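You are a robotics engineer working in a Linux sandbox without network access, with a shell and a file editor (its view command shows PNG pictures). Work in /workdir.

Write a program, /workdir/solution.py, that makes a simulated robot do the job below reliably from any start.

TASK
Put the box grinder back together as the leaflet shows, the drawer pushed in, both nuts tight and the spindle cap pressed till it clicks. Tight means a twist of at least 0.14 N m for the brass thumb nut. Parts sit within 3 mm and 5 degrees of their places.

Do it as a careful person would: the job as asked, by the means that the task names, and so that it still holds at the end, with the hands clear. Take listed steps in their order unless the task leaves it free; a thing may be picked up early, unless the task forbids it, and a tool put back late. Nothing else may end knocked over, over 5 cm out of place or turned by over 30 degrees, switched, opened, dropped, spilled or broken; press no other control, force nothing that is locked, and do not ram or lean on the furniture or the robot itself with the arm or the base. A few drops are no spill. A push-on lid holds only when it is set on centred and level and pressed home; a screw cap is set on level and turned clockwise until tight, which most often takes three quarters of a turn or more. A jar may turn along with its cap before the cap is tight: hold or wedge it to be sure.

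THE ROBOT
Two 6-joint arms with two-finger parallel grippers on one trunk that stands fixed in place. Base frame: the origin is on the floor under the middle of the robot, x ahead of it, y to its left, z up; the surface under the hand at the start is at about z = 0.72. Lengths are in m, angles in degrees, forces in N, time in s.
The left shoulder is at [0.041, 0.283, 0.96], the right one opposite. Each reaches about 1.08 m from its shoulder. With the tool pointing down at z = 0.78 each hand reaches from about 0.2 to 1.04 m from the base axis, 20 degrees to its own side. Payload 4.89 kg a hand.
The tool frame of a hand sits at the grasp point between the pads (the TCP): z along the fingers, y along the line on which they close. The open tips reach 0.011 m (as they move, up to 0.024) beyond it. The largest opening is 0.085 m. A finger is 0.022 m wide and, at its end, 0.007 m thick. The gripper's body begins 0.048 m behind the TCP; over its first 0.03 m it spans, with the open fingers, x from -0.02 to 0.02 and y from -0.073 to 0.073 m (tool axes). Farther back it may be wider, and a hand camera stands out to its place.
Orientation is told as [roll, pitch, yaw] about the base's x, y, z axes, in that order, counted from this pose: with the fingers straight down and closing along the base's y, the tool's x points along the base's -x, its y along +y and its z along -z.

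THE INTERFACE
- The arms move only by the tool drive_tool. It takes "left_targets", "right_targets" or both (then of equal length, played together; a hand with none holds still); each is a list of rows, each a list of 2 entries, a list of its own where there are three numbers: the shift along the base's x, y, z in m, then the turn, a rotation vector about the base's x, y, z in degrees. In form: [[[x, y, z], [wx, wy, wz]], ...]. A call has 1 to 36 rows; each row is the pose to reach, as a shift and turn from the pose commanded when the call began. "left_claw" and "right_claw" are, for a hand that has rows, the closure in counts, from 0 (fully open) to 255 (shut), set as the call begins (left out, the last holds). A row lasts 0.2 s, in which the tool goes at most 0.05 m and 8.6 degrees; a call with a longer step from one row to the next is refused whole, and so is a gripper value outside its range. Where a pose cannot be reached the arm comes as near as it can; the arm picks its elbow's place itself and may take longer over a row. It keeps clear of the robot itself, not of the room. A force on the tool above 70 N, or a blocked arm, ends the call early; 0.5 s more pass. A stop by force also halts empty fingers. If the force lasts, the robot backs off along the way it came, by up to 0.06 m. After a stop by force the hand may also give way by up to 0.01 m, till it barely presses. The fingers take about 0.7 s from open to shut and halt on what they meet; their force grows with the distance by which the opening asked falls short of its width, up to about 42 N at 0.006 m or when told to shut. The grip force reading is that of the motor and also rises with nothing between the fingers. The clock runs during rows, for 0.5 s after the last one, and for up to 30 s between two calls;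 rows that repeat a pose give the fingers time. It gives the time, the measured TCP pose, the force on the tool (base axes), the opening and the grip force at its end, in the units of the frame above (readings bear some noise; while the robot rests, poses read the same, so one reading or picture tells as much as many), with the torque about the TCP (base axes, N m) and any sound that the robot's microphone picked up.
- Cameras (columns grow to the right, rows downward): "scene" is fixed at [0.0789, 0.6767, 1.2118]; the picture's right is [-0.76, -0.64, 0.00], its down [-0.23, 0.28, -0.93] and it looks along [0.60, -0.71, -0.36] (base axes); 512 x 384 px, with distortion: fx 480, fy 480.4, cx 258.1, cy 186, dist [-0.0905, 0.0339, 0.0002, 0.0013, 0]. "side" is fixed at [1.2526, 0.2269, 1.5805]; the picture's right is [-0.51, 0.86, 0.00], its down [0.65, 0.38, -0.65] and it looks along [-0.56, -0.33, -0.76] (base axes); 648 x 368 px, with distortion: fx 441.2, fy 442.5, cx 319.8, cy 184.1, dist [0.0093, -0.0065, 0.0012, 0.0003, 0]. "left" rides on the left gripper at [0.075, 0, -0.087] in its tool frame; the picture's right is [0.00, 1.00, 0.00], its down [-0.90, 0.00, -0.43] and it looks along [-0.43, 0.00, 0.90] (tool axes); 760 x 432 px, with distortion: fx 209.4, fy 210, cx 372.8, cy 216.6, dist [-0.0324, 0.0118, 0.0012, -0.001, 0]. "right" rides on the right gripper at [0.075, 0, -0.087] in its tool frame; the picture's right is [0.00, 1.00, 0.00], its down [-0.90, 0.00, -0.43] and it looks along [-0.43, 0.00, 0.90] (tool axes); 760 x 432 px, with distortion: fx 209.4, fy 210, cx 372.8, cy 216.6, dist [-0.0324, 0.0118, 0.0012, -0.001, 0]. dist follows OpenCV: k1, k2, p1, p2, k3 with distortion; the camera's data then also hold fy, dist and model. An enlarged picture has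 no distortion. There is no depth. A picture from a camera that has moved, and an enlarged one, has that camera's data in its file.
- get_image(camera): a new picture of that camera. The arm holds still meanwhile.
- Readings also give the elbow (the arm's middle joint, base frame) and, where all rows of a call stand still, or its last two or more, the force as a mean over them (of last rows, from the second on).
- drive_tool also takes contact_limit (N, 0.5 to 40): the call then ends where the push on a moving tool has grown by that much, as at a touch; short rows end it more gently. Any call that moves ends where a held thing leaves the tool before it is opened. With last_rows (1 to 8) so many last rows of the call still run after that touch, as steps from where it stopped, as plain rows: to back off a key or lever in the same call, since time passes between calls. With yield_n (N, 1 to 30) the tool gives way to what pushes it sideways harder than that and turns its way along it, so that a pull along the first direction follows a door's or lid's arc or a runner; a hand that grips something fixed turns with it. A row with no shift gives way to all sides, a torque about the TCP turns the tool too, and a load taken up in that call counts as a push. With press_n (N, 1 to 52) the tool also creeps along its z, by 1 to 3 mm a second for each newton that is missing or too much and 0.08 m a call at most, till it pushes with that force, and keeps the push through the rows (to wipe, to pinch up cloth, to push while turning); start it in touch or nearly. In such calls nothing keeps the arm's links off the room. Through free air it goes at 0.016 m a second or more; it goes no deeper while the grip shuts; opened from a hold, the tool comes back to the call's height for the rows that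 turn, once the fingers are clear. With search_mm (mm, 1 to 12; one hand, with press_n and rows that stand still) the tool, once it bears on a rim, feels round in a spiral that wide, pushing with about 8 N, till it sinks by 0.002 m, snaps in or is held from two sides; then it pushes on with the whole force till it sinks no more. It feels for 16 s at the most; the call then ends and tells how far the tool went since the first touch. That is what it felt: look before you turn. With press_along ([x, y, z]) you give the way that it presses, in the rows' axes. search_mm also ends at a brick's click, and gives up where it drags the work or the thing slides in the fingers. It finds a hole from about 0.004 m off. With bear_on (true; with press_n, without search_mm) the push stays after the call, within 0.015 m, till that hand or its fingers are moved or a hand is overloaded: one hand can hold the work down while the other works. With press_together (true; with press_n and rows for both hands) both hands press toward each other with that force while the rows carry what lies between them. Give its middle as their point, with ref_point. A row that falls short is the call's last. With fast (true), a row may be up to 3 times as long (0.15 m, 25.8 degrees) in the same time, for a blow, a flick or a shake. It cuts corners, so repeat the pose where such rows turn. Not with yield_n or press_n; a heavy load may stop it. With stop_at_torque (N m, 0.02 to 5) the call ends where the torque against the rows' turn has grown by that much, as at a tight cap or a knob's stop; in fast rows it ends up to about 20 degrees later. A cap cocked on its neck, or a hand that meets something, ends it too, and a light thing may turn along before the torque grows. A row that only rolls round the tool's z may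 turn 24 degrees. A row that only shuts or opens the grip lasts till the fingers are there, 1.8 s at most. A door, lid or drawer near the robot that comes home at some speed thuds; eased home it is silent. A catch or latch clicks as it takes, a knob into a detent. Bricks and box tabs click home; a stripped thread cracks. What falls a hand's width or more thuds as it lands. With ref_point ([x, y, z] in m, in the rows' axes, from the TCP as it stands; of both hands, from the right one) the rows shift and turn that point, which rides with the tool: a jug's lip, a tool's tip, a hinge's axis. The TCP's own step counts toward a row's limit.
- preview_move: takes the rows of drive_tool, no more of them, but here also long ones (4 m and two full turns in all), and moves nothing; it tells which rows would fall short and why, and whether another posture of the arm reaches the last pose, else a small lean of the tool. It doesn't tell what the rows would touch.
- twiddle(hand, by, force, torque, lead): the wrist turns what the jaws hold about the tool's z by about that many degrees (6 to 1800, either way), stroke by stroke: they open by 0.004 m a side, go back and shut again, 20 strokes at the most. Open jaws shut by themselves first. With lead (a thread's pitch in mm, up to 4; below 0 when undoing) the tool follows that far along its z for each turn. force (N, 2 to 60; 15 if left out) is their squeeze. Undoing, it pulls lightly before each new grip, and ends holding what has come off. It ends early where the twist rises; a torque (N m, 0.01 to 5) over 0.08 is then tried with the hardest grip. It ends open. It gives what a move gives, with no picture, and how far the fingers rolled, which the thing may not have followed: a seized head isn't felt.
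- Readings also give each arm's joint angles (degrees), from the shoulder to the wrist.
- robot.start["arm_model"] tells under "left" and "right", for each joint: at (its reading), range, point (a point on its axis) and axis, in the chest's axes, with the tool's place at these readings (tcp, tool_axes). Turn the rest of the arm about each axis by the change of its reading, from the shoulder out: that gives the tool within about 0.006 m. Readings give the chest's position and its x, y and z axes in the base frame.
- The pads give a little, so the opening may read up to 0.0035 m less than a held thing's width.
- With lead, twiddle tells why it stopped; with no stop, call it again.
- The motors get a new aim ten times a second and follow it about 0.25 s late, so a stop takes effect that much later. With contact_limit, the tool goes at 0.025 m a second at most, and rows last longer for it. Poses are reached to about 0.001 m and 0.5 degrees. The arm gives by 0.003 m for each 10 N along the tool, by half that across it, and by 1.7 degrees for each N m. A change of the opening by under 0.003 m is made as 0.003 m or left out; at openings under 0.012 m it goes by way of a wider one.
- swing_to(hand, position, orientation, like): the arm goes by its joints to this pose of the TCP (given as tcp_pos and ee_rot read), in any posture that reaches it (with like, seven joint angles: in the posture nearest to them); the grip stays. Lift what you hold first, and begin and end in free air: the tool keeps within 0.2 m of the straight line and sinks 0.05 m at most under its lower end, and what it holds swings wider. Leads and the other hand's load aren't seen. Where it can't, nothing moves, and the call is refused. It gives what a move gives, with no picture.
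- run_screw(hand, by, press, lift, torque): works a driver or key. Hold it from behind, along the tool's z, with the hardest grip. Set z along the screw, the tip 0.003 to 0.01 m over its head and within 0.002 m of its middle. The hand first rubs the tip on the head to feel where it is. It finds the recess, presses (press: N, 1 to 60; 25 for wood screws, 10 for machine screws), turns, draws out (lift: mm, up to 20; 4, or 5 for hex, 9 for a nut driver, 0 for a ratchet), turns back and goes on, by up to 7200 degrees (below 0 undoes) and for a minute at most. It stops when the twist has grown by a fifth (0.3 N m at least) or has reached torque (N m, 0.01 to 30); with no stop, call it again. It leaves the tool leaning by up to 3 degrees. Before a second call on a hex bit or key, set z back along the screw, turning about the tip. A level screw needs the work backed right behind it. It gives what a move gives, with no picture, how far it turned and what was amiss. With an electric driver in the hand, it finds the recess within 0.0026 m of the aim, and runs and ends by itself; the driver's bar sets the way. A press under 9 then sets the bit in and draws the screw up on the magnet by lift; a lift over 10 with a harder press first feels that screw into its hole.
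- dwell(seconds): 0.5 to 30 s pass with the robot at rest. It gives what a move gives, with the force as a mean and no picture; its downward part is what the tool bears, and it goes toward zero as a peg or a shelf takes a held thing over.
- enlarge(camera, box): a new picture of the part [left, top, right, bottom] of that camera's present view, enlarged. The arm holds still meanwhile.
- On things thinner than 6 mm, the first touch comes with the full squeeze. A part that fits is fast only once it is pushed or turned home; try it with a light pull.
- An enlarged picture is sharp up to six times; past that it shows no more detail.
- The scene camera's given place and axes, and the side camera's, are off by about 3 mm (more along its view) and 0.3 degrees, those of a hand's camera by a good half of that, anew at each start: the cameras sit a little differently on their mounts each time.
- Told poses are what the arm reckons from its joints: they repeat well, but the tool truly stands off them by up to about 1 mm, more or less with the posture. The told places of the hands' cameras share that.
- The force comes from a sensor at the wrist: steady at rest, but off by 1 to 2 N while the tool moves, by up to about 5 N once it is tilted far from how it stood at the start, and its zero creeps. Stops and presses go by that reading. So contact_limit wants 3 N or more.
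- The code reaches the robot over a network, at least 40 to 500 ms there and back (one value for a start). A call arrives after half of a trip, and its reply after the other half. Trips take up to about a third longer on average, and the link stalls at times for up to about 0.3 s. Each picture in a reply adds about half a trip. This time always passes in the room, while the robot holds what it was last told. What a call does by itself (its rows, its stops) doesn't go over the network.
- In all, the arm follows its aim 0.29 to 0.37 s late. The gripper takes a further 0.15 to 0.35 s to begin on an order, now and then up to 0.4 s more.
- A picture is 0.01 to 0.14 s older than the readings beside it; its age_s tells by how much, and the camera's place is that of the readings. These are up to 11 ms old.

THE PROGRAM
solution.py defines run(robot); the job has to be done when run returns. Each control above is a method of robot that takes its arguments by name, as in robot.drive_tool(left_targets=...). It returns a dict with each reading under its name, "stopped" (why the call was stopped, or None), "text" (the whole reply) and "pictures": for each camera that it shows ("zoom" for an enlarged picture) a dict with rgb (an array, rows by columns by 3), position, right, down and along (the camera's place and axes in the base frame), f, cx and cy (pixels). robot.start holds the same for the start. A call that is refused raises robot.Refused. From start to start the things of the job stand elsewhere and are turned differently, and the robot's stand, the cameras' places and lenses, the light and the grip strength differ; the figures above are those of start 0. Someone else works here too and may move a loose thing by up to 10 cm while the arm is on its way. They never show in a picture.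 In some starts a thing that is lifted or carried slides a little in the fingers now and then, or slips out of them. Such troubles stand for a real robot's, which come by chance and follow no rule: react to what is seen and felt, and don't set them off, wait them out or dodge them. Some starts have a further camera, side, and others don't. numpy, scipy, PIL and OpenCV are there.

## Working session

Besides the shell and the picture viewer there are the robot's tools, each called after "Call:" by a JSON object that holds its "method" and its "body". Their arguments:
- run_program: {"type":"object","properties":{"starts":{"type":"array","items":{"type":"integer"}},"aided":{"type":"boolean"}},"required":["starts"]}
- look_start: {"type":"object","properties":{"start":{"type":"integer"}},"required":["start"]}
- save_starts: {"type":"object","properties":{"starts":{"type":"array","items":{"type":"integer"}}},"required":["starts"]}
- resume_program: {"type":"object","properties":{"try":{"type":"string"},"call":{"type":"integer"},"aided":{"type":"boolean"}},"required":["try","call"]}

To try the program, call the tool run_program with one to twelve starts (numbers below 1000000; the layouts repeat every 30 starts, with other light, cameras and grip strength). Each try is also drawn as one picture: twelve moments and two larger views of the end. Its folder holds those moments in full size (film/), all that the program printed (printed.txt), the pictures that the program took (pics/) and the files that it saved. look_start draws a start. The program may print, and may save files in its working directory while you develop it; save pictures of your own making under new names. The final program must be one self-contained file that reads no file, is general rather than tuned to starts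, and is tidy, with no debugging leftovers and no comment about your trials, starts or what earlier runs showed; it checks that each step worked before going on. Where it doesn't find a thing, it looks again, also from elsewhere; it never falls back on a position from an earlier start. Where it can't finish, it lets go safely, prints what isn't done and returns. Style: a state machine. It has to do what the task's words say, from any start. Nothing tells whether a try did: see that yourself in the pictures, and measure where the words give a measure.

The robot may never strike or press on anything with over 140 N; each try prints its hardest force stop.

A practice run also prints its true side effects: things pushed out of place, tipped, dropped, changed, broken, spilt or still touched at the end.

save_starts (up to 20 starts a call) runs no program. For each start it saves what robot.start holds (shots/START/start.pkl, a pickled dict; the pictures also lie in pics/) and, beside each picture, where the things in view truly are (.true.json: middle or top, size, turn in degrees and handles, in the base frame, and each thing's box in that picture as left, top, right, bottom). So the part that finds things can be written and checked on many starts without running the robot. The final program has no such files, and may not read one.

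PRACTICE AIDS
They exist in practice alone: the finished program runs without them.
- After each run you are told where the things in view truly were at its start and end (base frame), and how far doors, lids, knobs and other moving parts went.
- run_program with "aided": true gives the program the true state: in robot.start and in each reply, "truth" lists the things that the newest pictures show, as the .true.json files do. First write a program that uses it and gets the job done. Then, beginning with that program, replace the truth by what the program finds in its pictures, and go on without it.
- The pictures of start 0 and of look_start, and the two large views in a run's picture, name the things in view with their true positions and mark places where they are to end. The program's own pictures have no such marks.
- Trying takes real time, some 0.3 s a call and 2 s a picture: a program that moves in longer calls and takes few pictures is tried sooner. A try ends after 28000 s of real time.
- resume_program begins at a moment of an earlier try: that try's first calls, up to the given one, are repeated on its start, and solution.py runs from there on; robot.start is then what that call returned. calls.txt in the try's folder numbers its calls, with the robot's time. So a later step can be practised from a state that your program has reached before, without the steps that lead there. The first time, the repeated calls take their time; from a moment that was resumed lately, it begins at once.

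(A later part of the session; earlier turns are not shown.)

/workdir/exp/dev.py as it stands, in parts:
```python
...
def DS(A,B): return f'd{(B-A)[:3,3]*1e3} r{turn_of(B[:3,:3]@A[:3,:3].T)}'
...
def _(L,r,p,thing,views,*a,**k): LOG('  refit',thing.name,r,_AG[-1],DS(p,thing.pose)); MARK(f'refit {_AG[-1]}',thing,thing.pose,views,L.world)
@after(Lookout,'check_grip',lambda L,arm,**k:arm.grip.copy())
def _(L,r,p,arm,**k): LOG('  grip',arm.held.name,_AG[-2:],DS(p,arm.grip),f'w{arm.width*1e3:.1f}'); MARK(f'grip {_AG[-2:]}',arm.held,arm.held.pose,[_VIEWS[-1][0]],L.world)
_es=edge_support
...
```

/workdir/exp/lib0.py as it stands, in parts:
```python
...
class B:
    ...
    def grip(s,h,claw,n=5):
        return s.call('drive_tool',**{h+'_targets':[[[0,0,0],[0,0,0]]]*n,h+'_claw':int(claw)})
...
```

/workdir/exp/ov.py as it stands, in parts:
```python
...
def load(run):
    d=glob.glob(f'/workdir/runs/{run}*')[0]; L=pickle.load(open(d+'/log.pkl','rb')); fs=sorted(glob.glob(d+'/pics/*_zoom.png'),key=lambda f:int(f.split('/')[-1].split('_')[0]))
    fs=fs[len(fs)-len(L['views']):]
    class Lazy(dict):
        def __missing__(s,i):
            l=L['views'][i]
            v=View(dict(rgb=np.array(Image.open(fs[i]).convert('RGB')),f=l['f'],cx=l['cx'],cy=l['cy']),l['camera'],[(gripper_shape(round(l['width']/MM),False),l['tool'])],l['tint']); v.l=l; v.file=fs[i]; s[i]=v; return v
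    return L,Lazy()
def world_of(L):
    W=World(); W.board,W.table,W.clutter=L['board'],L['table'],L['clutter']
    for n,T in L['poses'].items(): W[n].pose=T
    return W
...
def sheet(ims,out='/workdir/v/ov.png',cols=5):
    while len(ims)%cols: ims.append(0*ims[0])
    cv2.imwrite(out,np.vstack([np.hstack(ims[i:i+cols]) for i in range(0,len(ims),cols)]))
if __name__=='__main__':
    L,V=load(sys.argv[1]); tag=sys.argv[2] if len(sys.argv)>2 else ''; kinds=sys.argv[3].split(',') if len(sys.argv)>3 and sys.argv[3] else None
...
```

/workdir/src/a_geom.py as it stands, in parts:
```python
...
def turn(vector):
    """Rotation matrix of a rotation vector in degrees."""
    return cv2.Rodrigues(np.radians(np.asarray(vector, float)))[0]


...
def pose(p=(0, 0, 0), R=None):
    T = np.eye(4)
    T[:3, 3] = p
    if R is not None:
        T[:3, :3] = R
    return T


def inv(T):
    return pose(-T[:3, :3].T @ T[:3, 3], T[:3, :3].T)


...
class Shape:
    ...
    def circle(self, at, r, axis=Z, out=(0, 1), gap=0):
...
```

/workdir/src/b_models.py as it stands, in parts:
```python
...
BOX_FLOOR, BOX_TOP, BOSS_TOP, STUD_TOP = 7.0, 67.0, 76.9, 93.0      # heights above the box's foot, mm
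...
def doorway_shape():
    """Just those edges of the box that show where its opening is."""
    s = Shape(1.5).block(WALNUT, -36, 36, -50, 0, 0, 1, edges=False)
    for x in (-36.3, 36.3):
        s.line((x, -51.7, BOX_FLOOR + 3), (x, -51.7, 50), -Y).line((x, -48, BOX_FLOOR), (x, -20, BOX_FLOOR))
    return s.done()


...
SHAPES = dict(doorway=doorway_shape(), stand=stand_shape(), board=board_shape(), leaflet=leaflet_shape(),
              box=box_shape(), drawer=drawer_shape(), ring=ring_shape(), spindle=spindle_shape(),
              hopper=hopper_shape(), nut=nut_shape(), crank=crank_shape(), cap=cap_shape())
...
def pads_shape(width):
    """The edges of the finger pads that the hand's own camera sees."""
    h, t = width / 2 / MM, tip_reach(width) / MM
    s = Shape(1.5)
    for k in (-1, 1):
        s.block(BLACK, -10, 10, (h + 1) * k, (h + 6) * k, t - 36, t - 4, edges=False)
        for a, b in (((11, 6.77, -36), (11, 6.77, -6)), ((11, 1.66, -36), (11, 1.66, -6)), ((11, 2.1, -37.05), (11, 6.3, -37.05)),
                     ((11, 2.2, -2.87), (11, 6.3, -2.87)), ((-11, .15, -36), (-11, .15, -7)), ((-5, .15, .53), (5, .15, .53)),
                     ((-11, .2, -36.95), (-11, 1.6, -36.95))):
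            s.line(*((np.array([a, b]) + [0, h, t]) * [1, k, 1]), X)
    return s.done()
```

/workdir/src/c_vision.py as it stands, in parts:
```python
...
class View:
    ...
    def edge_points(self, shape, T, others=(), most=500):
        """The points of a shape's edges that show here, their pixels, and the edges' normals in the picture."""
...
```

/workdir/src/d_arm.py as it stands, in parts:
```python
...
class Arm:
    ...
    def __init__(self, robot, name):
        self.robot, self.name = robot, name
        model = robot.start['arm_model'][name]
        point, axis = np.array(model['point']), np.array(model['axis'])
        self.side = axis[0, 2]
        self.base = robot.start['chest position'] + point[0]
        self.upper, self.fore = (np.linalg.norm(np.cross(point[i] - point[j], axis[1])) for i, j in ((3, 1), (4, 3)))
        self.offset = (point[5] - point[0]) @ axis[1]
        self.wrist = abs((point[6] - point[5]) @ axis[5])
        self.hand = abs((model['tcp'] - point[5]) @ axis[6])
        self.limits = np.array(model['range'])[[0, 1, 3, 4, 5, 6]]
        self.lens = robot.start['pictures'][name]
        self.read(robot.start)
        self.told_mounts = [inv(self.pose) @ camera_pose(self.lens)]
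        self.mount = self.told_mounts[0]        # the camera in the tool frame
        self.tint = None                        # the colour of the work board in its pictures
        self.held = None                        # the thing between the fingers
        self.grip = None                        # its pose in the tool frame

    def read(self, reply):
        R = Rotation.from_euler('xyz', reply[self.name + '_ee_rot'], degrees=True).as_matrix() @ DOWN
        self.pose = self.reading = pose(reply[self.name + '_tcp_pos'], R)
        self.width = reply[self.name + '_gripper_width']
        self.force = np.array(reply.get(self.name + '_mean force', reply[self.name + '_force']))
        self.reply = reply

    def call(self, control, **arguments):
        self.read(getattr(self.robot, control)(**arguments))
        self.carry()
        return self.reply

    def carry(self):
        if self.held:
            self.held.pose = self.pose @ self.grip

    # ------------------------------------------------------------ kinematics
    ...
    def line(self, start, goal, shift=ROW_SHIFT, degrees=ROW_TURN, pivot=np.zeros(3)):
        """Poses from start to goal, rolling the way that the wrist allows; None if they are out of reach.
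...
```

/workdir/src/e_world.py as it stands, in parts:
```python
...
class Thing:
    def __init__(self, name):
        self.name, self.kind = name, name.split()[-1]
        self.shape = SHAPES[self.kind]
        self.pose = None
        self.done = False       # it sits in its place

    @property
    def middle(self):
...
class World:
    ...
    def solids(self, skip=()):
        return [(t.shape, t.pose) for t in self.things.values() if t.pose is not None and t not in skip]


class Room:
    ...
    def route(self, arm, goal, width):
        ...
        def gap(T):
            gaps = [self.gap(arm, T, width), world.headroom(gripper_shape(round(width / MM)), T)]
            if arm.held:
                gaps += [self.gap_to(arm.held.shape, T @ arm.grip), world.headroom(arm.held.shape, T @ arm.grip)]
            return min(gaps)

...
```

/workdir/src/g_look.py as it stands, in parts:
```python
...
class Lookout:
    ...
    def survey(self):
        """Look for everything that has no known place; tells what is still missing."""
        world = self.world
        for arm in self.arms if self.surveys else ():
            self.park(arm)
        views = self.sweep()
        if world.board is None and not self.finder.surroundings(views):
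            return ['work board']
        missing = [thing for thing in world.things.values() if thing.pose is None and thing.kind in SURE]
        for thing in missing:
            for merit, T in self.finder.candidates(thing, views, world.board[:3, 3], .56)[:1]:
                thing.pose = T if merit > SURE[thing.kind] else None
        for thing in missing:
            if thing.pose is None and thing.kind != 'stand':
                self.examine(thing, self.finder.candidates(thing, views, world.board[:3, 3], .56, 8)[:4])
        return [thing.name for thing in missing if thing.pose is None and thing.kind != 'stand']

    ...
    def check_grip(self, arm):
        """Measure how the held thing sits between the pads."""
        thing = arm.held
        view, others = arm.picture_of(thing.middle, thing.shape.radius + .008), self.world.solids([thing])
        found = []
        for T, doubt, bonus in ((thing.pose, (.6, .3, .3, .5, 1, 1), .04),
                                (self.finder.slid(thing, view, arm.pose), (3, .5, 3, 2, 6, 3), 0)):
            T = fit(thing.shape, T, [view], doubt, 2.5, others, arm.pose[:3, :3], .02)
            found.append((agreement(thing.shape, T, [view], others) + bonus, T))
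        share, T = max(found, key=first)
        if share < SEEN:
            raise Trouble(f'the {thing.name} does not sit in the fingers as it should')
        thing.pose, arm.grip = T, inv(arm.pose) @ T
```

Call:
{"method": "run_program", "body": {"starts": [30,35,49,55]}}

```text
start 30: the program ran to its end; ended at 163 s after 77 calls; force stops 0; side effects: none; picture: runs/013_start30/film.png
truly, at the start (base frame, m): grinder box middle [0.677, -0.042, 0.775], turned -23.0 degrees; grounds drawer middle [0.554, -0.185, 0.749], turned -88.0 degrees; burr ring middle [0.555, 0.205, 0.735], turned -66.0 degrees; burr spindle middle [0.878, -0.105, 0.764], turned 61.0 degrees; grinder hopper middle [0.775, 0.275, 0.751], turned 0.0 degrees; grinder crank middle [0.873, -0.304, 0.732], turned 73.0 degrees; brass thumb nut middle [0.672, -0.263, 0.736], turned -78.0 degrees; brass thumb nut middle [0.677, -0.199, 0.736], turned 132.0 degrees; spindle cap middle [0.784, -0.273, 0.737], turned 165.0 degrees; grey work board middle [0.715, 0.03, 0.73], turned -90.0 degrees
truly, at the end (base frame, m): grinder box middle [0.677, -0.042, 0.775], turned -23.0 degrees; grounds drawer middle [0.554, -0.185, 0.749], turned -88.0 degrees; burr ring middle [0.555, 0.205, 0.735], turned -66.0 degrees; burr spindle middle [0.878, -0.105, 0.764], turned 61.0 degrees; grinder hopper middle [0.775, 0.275, 0.751], turned 0.0 degrees; grinder crank middle [0.873, -0.304, 0.732], turned 73.0 degrees; brass thumb nut middle [0.672, -0.263, 0.736], turned -78.0 degrees; brass thumb nut middle [0.677, -0.199, 0.736], turned 132.0 degrees; spindle cap middle [0.784, -0.273, 0.737], turned 165.0 degrees; grey work board middle [0.715, 0.03, 0.73], turned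 -90.0 degrees; leaflet middle [0.995, -0.35, 0.853], turned -90.0 degrees
truly, parts that move: sandwich press switch turns from -7 (shut) to 7 (open) degrees: -7 at the start, -7 to -7 on the way, -7 at the end; sandwich press plate turns from 0 (shut) to 100 (open) degrees: -0 at the start, -0 to -0 on the way, -0 at the end; kitchen scale tare button slides from 0 (shut) to 2 (open) mm: -0 at the start, -0 to -0 on the way, -0 at the end

start 35: the program ran to its end; ended at 142 s after 73 calls; force stops 0; side effects: none; picture: runs/013_start35/film.png
truly, at the start (base frame, m): grinder box middle [0.822, 0.108, 0.775], turned 145.0 degrees; grounds drawer middle [0.75, -0.065, 0.751], turned -88.0 degrees; burr ring middle [0.718, 0.273, 0.739], turned 77.0 degrees; burr spindle middle [1.028, 0.078, 0.728], turned 92.0 degrees; grinder hopper middle [0.861, 0.328, 0.751], turned 2.0 degrees; grinder crank middle [0.832, -0.245, 0.742], turned 89.0 degrees; brass thumb nut middle [0.933, -0.178, 0.736], turned 36.0 degrees; brass thumb nut middle [0.732, -0.205, 0.736], turned -19.0 degrees; spindle cap middle [0.892, -0.211, 0.737], turned 120.0 degrees
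truly, at the end (base frame, m): grinder box middle [0.822, 0.108, 0.775], turned 145.0 degrees; grounds drawer middle [0.75, -0.065, 0.751], turned -88.0 degrees; burr ring middle [0.718, 0.273, 0.739], turned 77.0 degrees; burr spindle middle [1.028, 0.078, 0.728], turned 92.0 degrees; grinder hopper middle [0.861, 0.328, 0.751], turned 2.0 degrees; grinder crank middle [0.832, -0.245, 0.742], turned 89.0 degrees; brass thumb nut middle [0.933, -0.178, 0.736], turned 36.0 degrees; brass thumb nut middle [0.732, -0.205, 0.736], turned -19.0 degrees; spindle cap middle [0.892, -0.211, 0.737], turned 120.0 degrees; grey work board middle [0.808, 0.081, 0.73], turned -88.0 degrees
truly, parts that move: sandwich press switch turns from -7 (shut) to 7 (open) degrees: -7 at the start, -7 to -7 on the way, -7 at the end; sandwich press plate turns from 0 (shut) to 100 (open) degrees: -0 at the start, -0 to -0 on the way, -0 at the end; kitchen scale tare button slides from 0 (shut) to 2 (open) mm: -0 at the start, -0 to -0 on the way, -0 at the end

start 49: the program ran to its end; ended at 149 s after 74 calls; force stops 0; side effects: none; picture: runs/013_start49/film.png
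truly, at the start (base frame, m): grinder box middle [0.788, 0.036, 0.775], turned 122.0 degrees; grounds drawer middle [0.702, -0.115, 0.751], turned -90.0 degrees; burr ring middle [0.614, 0.044, 0.738], turned 10.0 degrees; burr spindle middle [0.985, 0.037, 0.728], turned -86.0 degrees; grinder hopper middle [0.825, 0.275, 0.751], turned 0.0 degrees; grinder crank middle [0.65, -0.198, 0.744], turned 2.0 degrees; brass thumb nut middle [0.686, -0.253, 0.736], turned 123.0 degrees; brass thumb nut middle [0.872, -0.216, 0.736], turned 29.0 degrees; spindle cap middle [0.827, -0.298, 0.729], turned 12.0 degrees; sandwich press switch middle [0.67, -0.709, 0.928], turned to -7.0 degrees (shut -7.0, open 7.0); grey work board middle [0.765, 0.03, 0.73], turned -90.0 degrees; leaflet middle [1.034, -0.356, 0.853], turned -92.0 degrees; sandwich press plate middle [0.78, -0.823, 0.993], turned to -0.0 degrees (shut 0.0, open 100.0)
truly, at the end (base frame, m): grinder box middle [0.788, 0.036, 0.775], turned 122.0 degrees; grounds drawer middle [0.702, -0.115, 0.751], turned -90.0 degrees; burr ring middle [0.614, 0.044, 0.738], turned 10.0 degrees; burr spindle middle [0.985, 0.037, 0.728], turned -86.0 degrees; grinder hopper middle [0.825, 0.275, 0.751], turned 0.0 degrees; grinder crank middle [0.65, -0.198, 0.744], turned 2.0 degrees; brass thumb nut middle [0.686, -0.253, 0.736], turned 123.0 degrees; brass thumb nut middle [0.872, -0.216, 0.736], turned 29.0 degrees; spindle cap middle [0.827, -0.298, 0.729], turned 12.0 degrees; grey work board middle [0.765, 0.03, 0.73], turned -90.0 degrees; sandwich press switch middle [0.67, -0.709, 0.928], turned to -7.0 degrees (shut -7.0, open 7.0)
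truly, parts that move: sandwich press switch turns from -7 (shut) to 7 (open) degrees: -7 at the start, -7 to -7 on the way, -7 at the end; sandwich press plate turns from 0 (shut) to 100 (open) degrees: -0 at the start, -0 to -0 on the way, -0 at the end; kitchen scale tare button slides from 0 (shut) to 2 (open) mm: -0 at the start, -0 to -0 on the way, -0 at the end

start 55: the program ran to its end; ended at 168 s after 77 calls; force stops 0; side effects: none; picture: runs/013_start55/film.png
truly, at the start (base frame, m): grinder box middle [0.798, -0.068, 0.775], turned -91.0 degrees; grounds drawer middle [0.753, -0.212, 0.751], turned -91.0 degrees; burr ring middle [0.678, -0.003, 0.739], turned 17.0 degrees; burr spindle middle [0.893, -0.041, 0.772], turned 34.0 degrees; grinder hopper middle [0.883, 0.175, 0.751], turned -1.0 degrees; grinder crank middle [0.728, -0.29, 0.744], turned 165.0 degrees; brass thumb nut middle [0.812, -0.363, 0.736], turned 122.0 degrees; brass thumb nut middle [0.703, -0.356, 0.736], turned -27.0 degrees; spindle cap middle [0.857, -0.407, 0.728], turned 160.0 degrees
truly, at the end (base frame, m): grinder box middle [0.798, -0.068, 0.775], turned -91.0 degrees; grounds drawer middle [0.753, -0.212, 0.751], turned -91.0 degrees; burr ring middle [0.678, -0.003, 0.739], turned 17.0 degrees; burr spindle middle [0.893, -0.041, 0.772], turned 34.0 degrees; grinder hopper middle [0.883, 0.175, 0.751], turned -1.0 degrees; grinder crank middle [0.728, -0.29, 0.744], turned 165.0 degrees; brass thumb nut middle [0.812, -0.363, 0.736], turned 122.0 degrees; brass thumb nut middle [0.703, -0.356, 0.736], turned -27.0 degrees; spindle cap middle [0.857, -0.407, 0.728], turned 160.0 degrees; grey work board middle [0.818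, -0.069, 0.73], turned -91.0 degrees
truly, parts that move: sandwich press switch turns from -7 (shut) to 7 (open) degrees: -7 at the start, -7 to -7 on the way, -7 at the end; kitchen scale tare button slides from 0 (shut) to 2 (open) mm: -0 at the start, -0 to -0 on the way, -0 at the end
```

```bash
cd /workdir && for s in 30 35 49 55; do echo == $s; grep -v "reach d\|refit" runs/013_start$s/log.txt | cut -c1-150; done
```

```text
== 30
[20s c20 v14]   board (713.8 30.6 728.8 y0.0 t0.0) leaflet (897.9 -360.6 719.8 y0.1 t26.8) 1321
[20s c20 v14]   cand box [0.93] (675.3 -42.9 728.9 y157.1 t0.4)
[20s c20 v14]   cand hopper [0.97] (772.9 274.7 729.1 y-179.9 t0.5)
[20s c20 v14]   cand drawer [0.72, 0.12, -0.0, -1.0] (557.3 -185.9 727.6 y-88.1 t10.3)
[20s c20 v14]   cand ring [0.83, 0.45, 0.15, 0.1] (555.4 205.1 725.4 y114.4 t16.4)
[20s c20 v14]   cand stand [1.1] (788.1 -95.5 728.3 y0.0 t1.7)
[20s c20 v14]   cand first nut [0.99, 0.93] (670.4 -263.9 728.5 y0.0 t2.3)
[20s c20 v14]   cand second nut [0.93] (675.0 -199.8 728.2 y-0.0 t1.8)
[20s c20 v14]   cand cap [0.79, 0.29, 0.27, 0.15] (781.8 -273.8 729.4 y0.0 t0.9)
[20s c20 v14]   cand crank [0.87, 0.34, 0.26, 0.21] (845.9 -335.7 729.2 y73.4 t80.4)
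[20s c20 v14]   cand spindle [1.1, 0.49, 0.3, 0.21] (876.5 -105.9 718.0 y-3.8 t0.5)
[20s c20 v14]   cand cap [0.79, 0.29, 0.29, 0.27, 0.27, 0.15, 0.09, -1.0] (781.8 -273.8 729.4 y0.0 t0.9)
[60s c25 v16]   search cap 1.08 (783.0 -273.5 729.2 y0.1 t0.3)
[60s c25 v16] missing []
[65s c29 v18]   search box 0.99 (675.6 -43.4 729.9 y157.0 t0.4)
[70s c31 v19]   doorway 65 0.0
[74s c33 v20]   doorway 69 0.93
[74s c33 v20] box (675.8 -43.0 730.0 y-23.0 t0.1)
[84s c37 v22]   search crank 0.88 (847.1 -334.8 728.0 y73.1 t83.1)
[92s c41 v24]   search cap 0.82 (783.1 -273.7 729.2 y0.0 t0.4)
[99s c45 v26]   search first nut 0.92 (671.2 -263.6 729.6 y-0.0 t0.6)
[106s c49 v28]   search second nut 0.80 (676.2 -199.5 729.9 y0.0 t0.3)
[112s c53 v30]   search drawer 0.95 (558.4 -186.0 727.6 y-88.1 t10.3)
[122s c57 v32]   search spindle 1.20 (877.3 -105.5 718.9 y-14.2 t0.2)
[132s c62 v34]   search ring 1.01 (556.8 205.1 725.2 y114.4 t15.8)
[140s c66 v36]   search hopper 1.19 (773.9 274.9 728.9 y-179.9 t0.3)
== 35
[16s c20 v14]   board (806.8 82.3 729.6 y1.6 t0.0) leaflet (1005.4 -306.1 720.6 y-0.5 t26.8) 1114
[16s c20 v14]   cand box [0.93] (821.6 106.9 729.6 y145.0 t0.5)
[16s c20 v14]   cand hopper [1.07] (860.0 327.8 729.2 y1.5 t0.3)
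[16s c20 v14]   cand drawer [0.72, 0.09, -0.09, -1.0] (750.6 -65.7 729.0 y-88.4 t0.2)
[16s c20 v14]   cand ring [0.93, 0.15, 0.0, -1.0] (717.3 272.6 728.7 y77.4 t0.1)
[16s c20 v14]   cand stand [0.94, 0.23, 0.02, 0.01] (886.3 -41.5 730.1 y-0.0 t1.3)
[16s c20 v14]   cand first nut [0.78, 0.75] (932.6 -178.0 729.3 y-0.0 t1.9)
[16s c20 v14]   cand second nut [0.75] (731.4 -205.7 729.3 y0.0 t3.1)
[16s c20 v14]   cand cap [0.84, 0.42, 0.23, 0.05] (892.1 -211.5 729.4 y0.0 t1.7)
[16s c20 v14]   cand crank [0.97, 0.35, 0.14, 0.07] (830.6 -279.8 721.6 y88.3 t7.9)
[16s c20 v14]   cand spindle [1.16, 0.12, -0.03, -0.03] (984.3 75.1 733.1 y-25.5 t96.9)
[16s c20 v14] missing []
[54s c25 v16]   search box 0.89 (821.9 108.1 729.9 y144.9 t0.2)
[57s c27 v17]   doorway 74 0.72
[61s c29 v18]   doorway 82 0.1
[61s c29 v18] box (822.1 108.1 729.8 y144.9 t0.1)
[71s c34 v20]   search crank 1.20 (830.6 -279.3 721.4 y88.4 t8.0)
[77s c38 v22]   search cap 0.77 (892.1 -210.5 729.0 y-0.0 t0.2)
[83s c42 v24]   search second nut 0.84 (731.8 -204.3 729.5 y0.0 t0.3)
[92s c46 v26]   search first nut 0.85 (933.1 -177.3 729.7 y0.0 t0.4)
[98s c50 v28]   search drawer 0.93 (751.0 -65.0 729.2 y-88.5 t0.5)
[109s c55 v30]   search spindle 1.14 (985.2 76.0 733.5 y-47.3 t97.2)
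[116s c59 v32]   search ring 0.91 (718.2 273.1 729.1 y77.3 t0.2)
[122s c63 v34]   search hopper 1.19 (860.1 328.1 729.8 y1.5 t0.1)
== 49
[17s c20 v14]   board (764.8 31.3 728.7 y-0.1 t0.0) leaflet (939.5 -315.2 719.7 y-2.0 t26.8) 1266
[17s c20 v14]   cand box [0.84] (787.9 36.3 729.4 y122.4 t0.3)
[17s c20 v14]   cand hopper [0.96] (825.0 275.0 728.6 y-0.1 t0.2)
[17s c20 v14]   cand drawer [0.9, 0.06, -0.06, -0.06] (702.6 -114.5 728.7 y-90.1 t0.4)
[17s c20 v14]   cand ring [0.84, 0.07, -0.1, -1.0] (616.7 44.1 729.0 y10.1 t18.9)
[17s c20 v14]   cand stand [1.12, 0.21, 0.16, 0.07] (839.4 -94.5 728.6 y-0.0 t1.6)
[17s c20 v14]   cand first nut [1.08, 0.98] (684.6 -253.0 728.5 y-0.0 t1.8)
[17s c20 v14]   cand second nut [0.98] (871.3 -215.7 728.1 y0.0 t1.6)
[17s c20 v14]   cand cap [1.08, 0.4, 0.37, -1.0] (825.4 -290.0 727.3 y92.7 t86.2)
[17s c20 v14]   cand crank [1.14, 0.31, 0.28, 0.25] (611.8 -198.6 729.5 y2.3 t0.1)
[17s c20 v14]   cand spindle [1.14, 0.19, 0.02, -0.06] (941.0 35.0 732.8 y34.6 t97.0)
[17s c20 v14] missing []
[55s c25 v16]   search box 0.83 (788.5 36.2 729.6 y122.4 t0.2)
[60s c27 v17]   doorway 47 0.9
[63s c29 v18]   doorway 63 0.02
[63s c29 v18] box (788.4 36.2 729.5 y122.4 t0.1)
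[74s c34 v20]   search cap 1.23 (825.8 -290.3 728.6 y92.6 t86.8)
[80s c38 v22]   search first nut 0.91 (685.5 -252.7 730.0 y0.0 t0.2)
[87s c42 v24]   search second nut 0.85 (871.4 -215.9 729.3 y0.0 t0.5)
[93s c46 v26]   search crank 1.24 (612.1 -198.8 729.0 y2.3 t0.1)
[99s c50 v28]   search drawer 1.03 (702.8 -114.9 729.1 y-90.1 t0.4)
[112s c55 v30]   search spindle 1.30 (942.3 34.6 732.1 y58.4 t97.0)
[120s c59 v32]   search ring 0.98 (617.5 44.1 727.8 y10.1 t18.4)
[127s c63 v34]   search hopper 1.17 (825.1 275.2 728.8 y179.9 t0.1)
== 55
[20s c20 v14]   board (819.1 -68.3 727.4 y-1.1 t0.0) leaflet (1003.9 -455.4 718.4 y-0.1 t26.8) 781
[20s c20 v14]   cand box [0.83] (799.7 -69.5 729.0 y88.9 t1.3)
[20s c20 v14]   cand hopper [0.9] (883.0 173.2 727.6 y-1.0 t0.5)
[20s c20 v14]   cand drawer [0.91, 0.07, -0.01, -0.21] (753.8 -212.8 727.8 y-91.1 t0.6)
[20s c20 v14]   cand ring [1.0, 0.45, -1.0] (677.0 -4.4 728.9 y17.3 t0.5)
[20s c20 v14]   cand stand [1.27, 0.38, -1.0] (890.5 -196.3 729.5 y0.0 t1.2)
[20s c20 v14]   cand first nut [1.02, 1.0] (702.9 -357.0 727.9 y-0.0 t2.8)
[20s c20 v14]   cand second nut [1.0] (811.5 -363.1 727.9 y-0.0 t1.5)
[20s c20 v14]   cand cap [1.04, 0.33, 0.27, -1.0] (856.2 -407.4 734.2 y-81.2 t178.3)
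[20s c20 v14]   cand crank [1.06, 0.32, 0.26, 0.09] (763.3 -300.1 728.3 y164.6 t0.3)
[20s c20 v14]   cand spindle [0.52, 0.05, 0.02, -0.02] (1024.9 -245.1 720.7 y-5.3 t6.1)
[20s c20 v14]   cand spindle [0.77, 0.52, 0.22, 0.13, 0.05, 0.02, -0.02, -0.02] (892.8 -42.1 728.6 y5.1 t0.4)
[65s c25 v16]   search spindle 0.90 (892.9 -41.2 728.3 y9.1 t0.2)
[65s c25 v16] missing []
[70s c29 v18]   search box 0.89 (798.7 -68.6 729.5 y88.9 t0.1)
[76s c31 v19]   doorway 13 0.26
[82s c33 v20]   doorway 9 0.94
[82s c33 v20] box (798.6 -68.6 729.7 y88.9 t0.1)
[89s c37 v22]   search cap 1.15 (856.5 -406.8 735.1 y-81.2 t180.0)
[94s c41 v24]   search second nut 0.83 (811.4 -362.8 729.5 y0.0 t0.7)
[102s c45 v26]   search first nut 1.00 (702.6 -356.7 729.6 y-0.0 t0.6)
[107s c49 v28]   search crank 1.16 (763.7 -299.8 728.5 y164.6 t0.1)
[113s c53 v30]   search drawer 0.99 (754.0 -212.6 728.7 y-91.2 t0.4)
[121s c57 v32]   search spindle 1.04 (892.4 -41.3 728.1 y21.3 t0.2)
[130s c61 v34]   search ring 1.06 (677.6 -2.9 728.6 y17.1 t0.0)
[144s c66 v36]   search hopper 1.07 (883.0 173.9 728.3 y178.9 t0.6)
```

```bash
cd /workdir && for s in 30 35 49 55; do echo == $s; grep "roll\|finds no" runs/013_start$s/log.txt | cut -c1-150; done; cat > exp/o1.py <<'EOF'
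import sys; sys.argv=['x']; exec(open('/workdir/exp/ov.py').read().split("if __name__")[0])
L,V=load('013_start55'); W=world_of(L); B=W['box'].pose
ims=[]
for i in (18,19):
    v=V[i]; im=v.rgb[...,::-1].copy()
    for T,c in ((B,(255,255,0)),(B@pose(R=turn(180*Z)),(0,0,255))):
        for u in v.edge_points(SHAPES['doorway'],T,W.solids([W['box']])+[(SHAPES['box'],T)])[1]: cv2.circle(im,tuple(np.round(u).astype(int)),2,c,-1)
    print(v.eye-B[:3,3]); ims.append(im)
sheet(ims,cols=2)
EOF
python3 exp/o1.py
```

```text
== 30
[148s c69 v37] roll right 62 (676.8 -41.7 729.9 y-23.0 t0.1) reach d[ 0.    0.34 -0.06] r[-0.34  0.24  0.03]
[152s c71 v38] roll right 137 (676.0 -42.2 729.6 y-22.9 t0.1) reach d[-0.13 -0.54  0.22] r[0.22 0.35 0.22]
[155s c73 v39] roll right -149 (676.1 -42.9 729.5 y-23.0 t0.1) reach d[ 0.48 -0.11 -0.01] r[ 0.22  0.22 -0.27]
[159s c75 v40] roll right -74 (676.7 -42.6 729.0 y-23.2 t0.1) reach d[-0.51  0.34 -0.36] r[-0.03  0.14 -0.2 ]
[163s c77 v41] roll right 2 (676.3 -42.1 729.2 y-23.1 t0.1) reach d[-0.01  0.22  0.54] r[0.23 0.24 0.16]
== 35
[128s c65 v35] roll left 8 (822.7 108.1 729.6 y144.8 t0.1) reach d[ 0.4  -0.04  0.15] r[-0.   -0.19  0.28]
[132s c67 v36] roll left 83 (822.5 108.2 730.0 y145.0 t0.1) reach d[-0.11 -0.26  0.61] r[-0.21 -0.22 -0.16]
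[135s c69 v37] roll left 158 (821.8 108.0 730.1 y144.9 t0.1) reach d[ 0.17 -0.4   0.04] r[0.03 0.01 0.03]
[138s c71 v38] roll left -127 (822.2 107.2 730.1 y144.9 t0.1) reach d[ 0.11  0.7  -0.43] r[-0.02  0.02  0.34]
[142s c73 v39] roll left -52 (822.7 107.4 729.7 y144.9 t0.1) reach d[-0.12 -0.11  0.22] r[ 0.17 -0.06 -0.06]
== 49
[135s c66 v35] roll left 2 (788.5 36.0 729.4 y122.3 t0.1) reach d[ 0.16 -0.45 -0.64] r[-0.4   0.02  0.01]
[138s c68 v36] roll left 77 (788.4 36.2 729.7 y122.4 t0.1) reach d[-0.    0.04  0.56] r[-0.03  0.12 -0.04]
[142s c70 v37] roll left 152 (788.1 36.3 729.5 y122.3 t0.1) reach d[-0.    0.19  0.03] r[-0.15 -0.1   0.03]
[145s c72 v38] roll left -133 (788.1 35.6 729.5 y122.4 t0.1) reach d[ 0.21 -0.32 -0.44] r[-0.27 -0.05 -0.07]
[148s c74 v39] roll left -58 (788.5 35.3 729.5 y122.3 t0.1) reach d[-0.14 -0.    0.24] r[-0.27  0.    0.17]
== 55
[153s c69 v37] roll right 56 (798.2 -68.4 729.3 y88.9 t0.1) reach d[ 0.65  0.86 -0.32] r[0.12 0.1  0.25]
[157s c71 v38] roll right 131 (798.1 -68.3 729.3 y88.9 t0.1) reach d[ 0.65 -0.03  0.33] r[0.33 0.12 0.07]
[160s c73 v39] roll right -155 (798.0 -68.8 729.5 y88.9 t0.1) reach d[-0.14 -0.71 -0.16] r[0.12 0.07 0.02]
[164s c75 v40] roll right -80 (798.5 -68.5 729.7 y88.8 t0.1) reach d[-0.27  0.79  0.27] r[ 0.32  0.17 -0.15]
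[168s c77 v41] roll right -4 (798.3 -68.4 729.7 y89.0 t0.1) reach d[-0.12 -0.81 -0.08] r[0.3  0.07 0.09]
[ 0.12 -0.06  0.25]
[-0.22  0.    0.21]
```

View /workdir/v/ov.png

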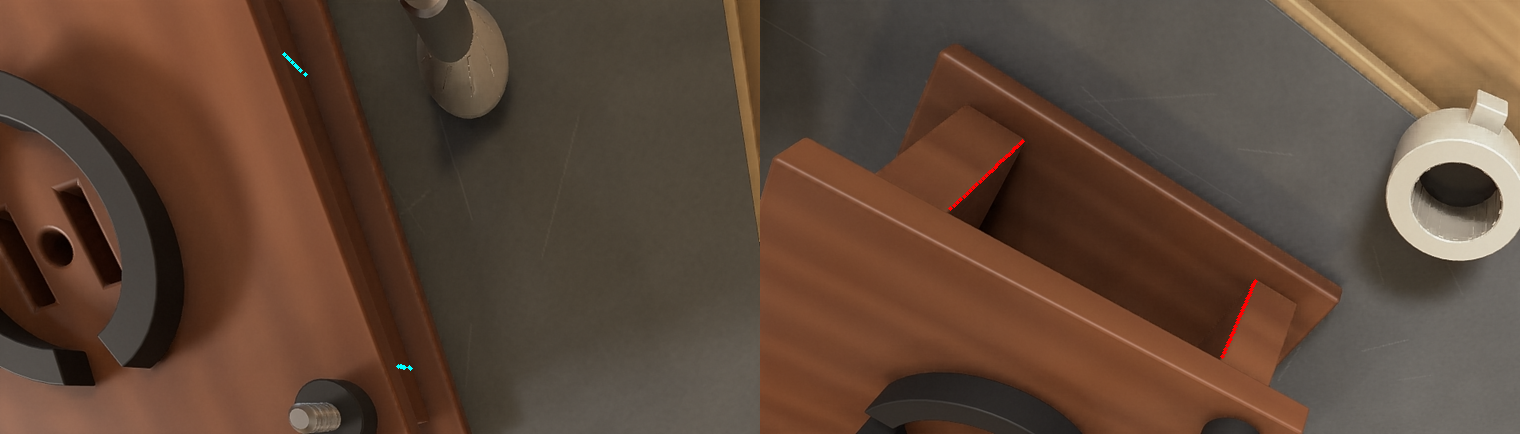

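```bash
cd /workdir && python3 - <<'EOF'
import re
def sub(f,a,b,n=1):
    s=open(f).read(); assert s.count(a)>=1,(f,a); open(f,'w').write(s.replace(a,b) if n==0 else s.replace(a,b,n))
sub('src/b_models.py','''    for x in (-36.3, 36.3):
        s.line((x, -51.7, BOX_FLOOR + 3), (x, -51.7, 50), -Y).line((x, -48, BOX_FLOOR), (x, -20, BOX_FLOOR))''','''    for x in (-36.2, 36.2):
        s.line((x, -51.8, BOX_FLOOR + 3), (x, -51.8, 50), -Y).line((x, -48, BOX_FLOOR + .1), (x, -20, BOX_FLOOR + .1))''')
sub('src/b_models.py','+ [0, h, t]) * [1, k, 1]), X)','+ [-.35, h, t]) * [1, k, 1]), X)')
sub('src/e_world.py','''        self.pose = None
        self.done = False       # it sits in its place

''','''        self.host = None        # the arm that holds it, or the box that it is part of
        self.placing = None     # its pose in the host's frame, or in the base frame
        self.done = False       # it sits in its place, fastened

    @property
    def pose(self):
        if self.host is None:
            return self.placing
        return None if self.host.pose is None else self.host.pose @ self.placing

    @pose.setter
    def pose(self, T):
        self.placing = T if self.host is None else inv(self.host.pose) @ T

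    def attach(self, host):
        T, self.host = self.pose, host
        self.pose = T

''')
sub('src/d_arm.py','''        self.grip = None                        # its pose in the tool frame
''','')
sub('src/d_arm.py','''        self.carry()
        return self.reply

    def carry(self):
        if self.held:
            self.held.pose = self.pose @ self.grip
''','''        return self.reply
''')
sub('src/d_arm.py','''        self.carry()
''','')
sub('src/e_world.py','T @ arm.grip','T @ arm.held.placing',0)
sub('src/g_look.py','thing.pose, arm.grip = T, inv(arm.pose) @ T','thing.pose = T')
sub('exp/dev.py','arm.grip.copy()','arm.held.placing.copy()'); sub('exp/dev.py','DS(p,arm.grip)','DS(p,arm.held.placing)')
EOF
python3 - <<'EOF'
import pickle,numpy as np
s=pickle.load(open('/workdir/shots/0/start.pkl','rb')); print(s['arm_model']['left']['range'], s['arm_model']['right']['range']); print(s.keys())
EOF
tail -5 runs/013_start30/calls.txt | cut -c1-300
```

```text
[[-170.0, 170.0], [-95.0, 112.0], [0.0, 0.0], [2.0, 164.0], [-66.0, 273.0], [-170.0, 170.0], [-175.0, 175.0]] [[-170.0, 170.0], [-95.0, 112.0], [0.0, 0.0], [2.0, 164.0], [-66.0, 273.0], [-170.0, 170.0], [-175.0, 175.0]]
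dict_keys(['stopped', 'text', 'time_s', 'left_tcp_pos', 'left_ee_rot', 'left_force', 'left_torque', 'left_gripper_width', 'left_grasp_force', 'left_joint angles', 'left_elbow', 'right_tcp_pos', 'right_ee_rot', 'right_force', 'right_torque', 'right_gripper_width', 'right_grasp_force', 'right_joint angles', 'right_elbow', 'chest position', 'chest axes', 'pictures', 'arm_model'])
73 155.6 s enlarge
74 159.0 s drive_tool
75 159.3 s enlarge
76 162.7 s drive_tool
77 163.0 s enlarge
```

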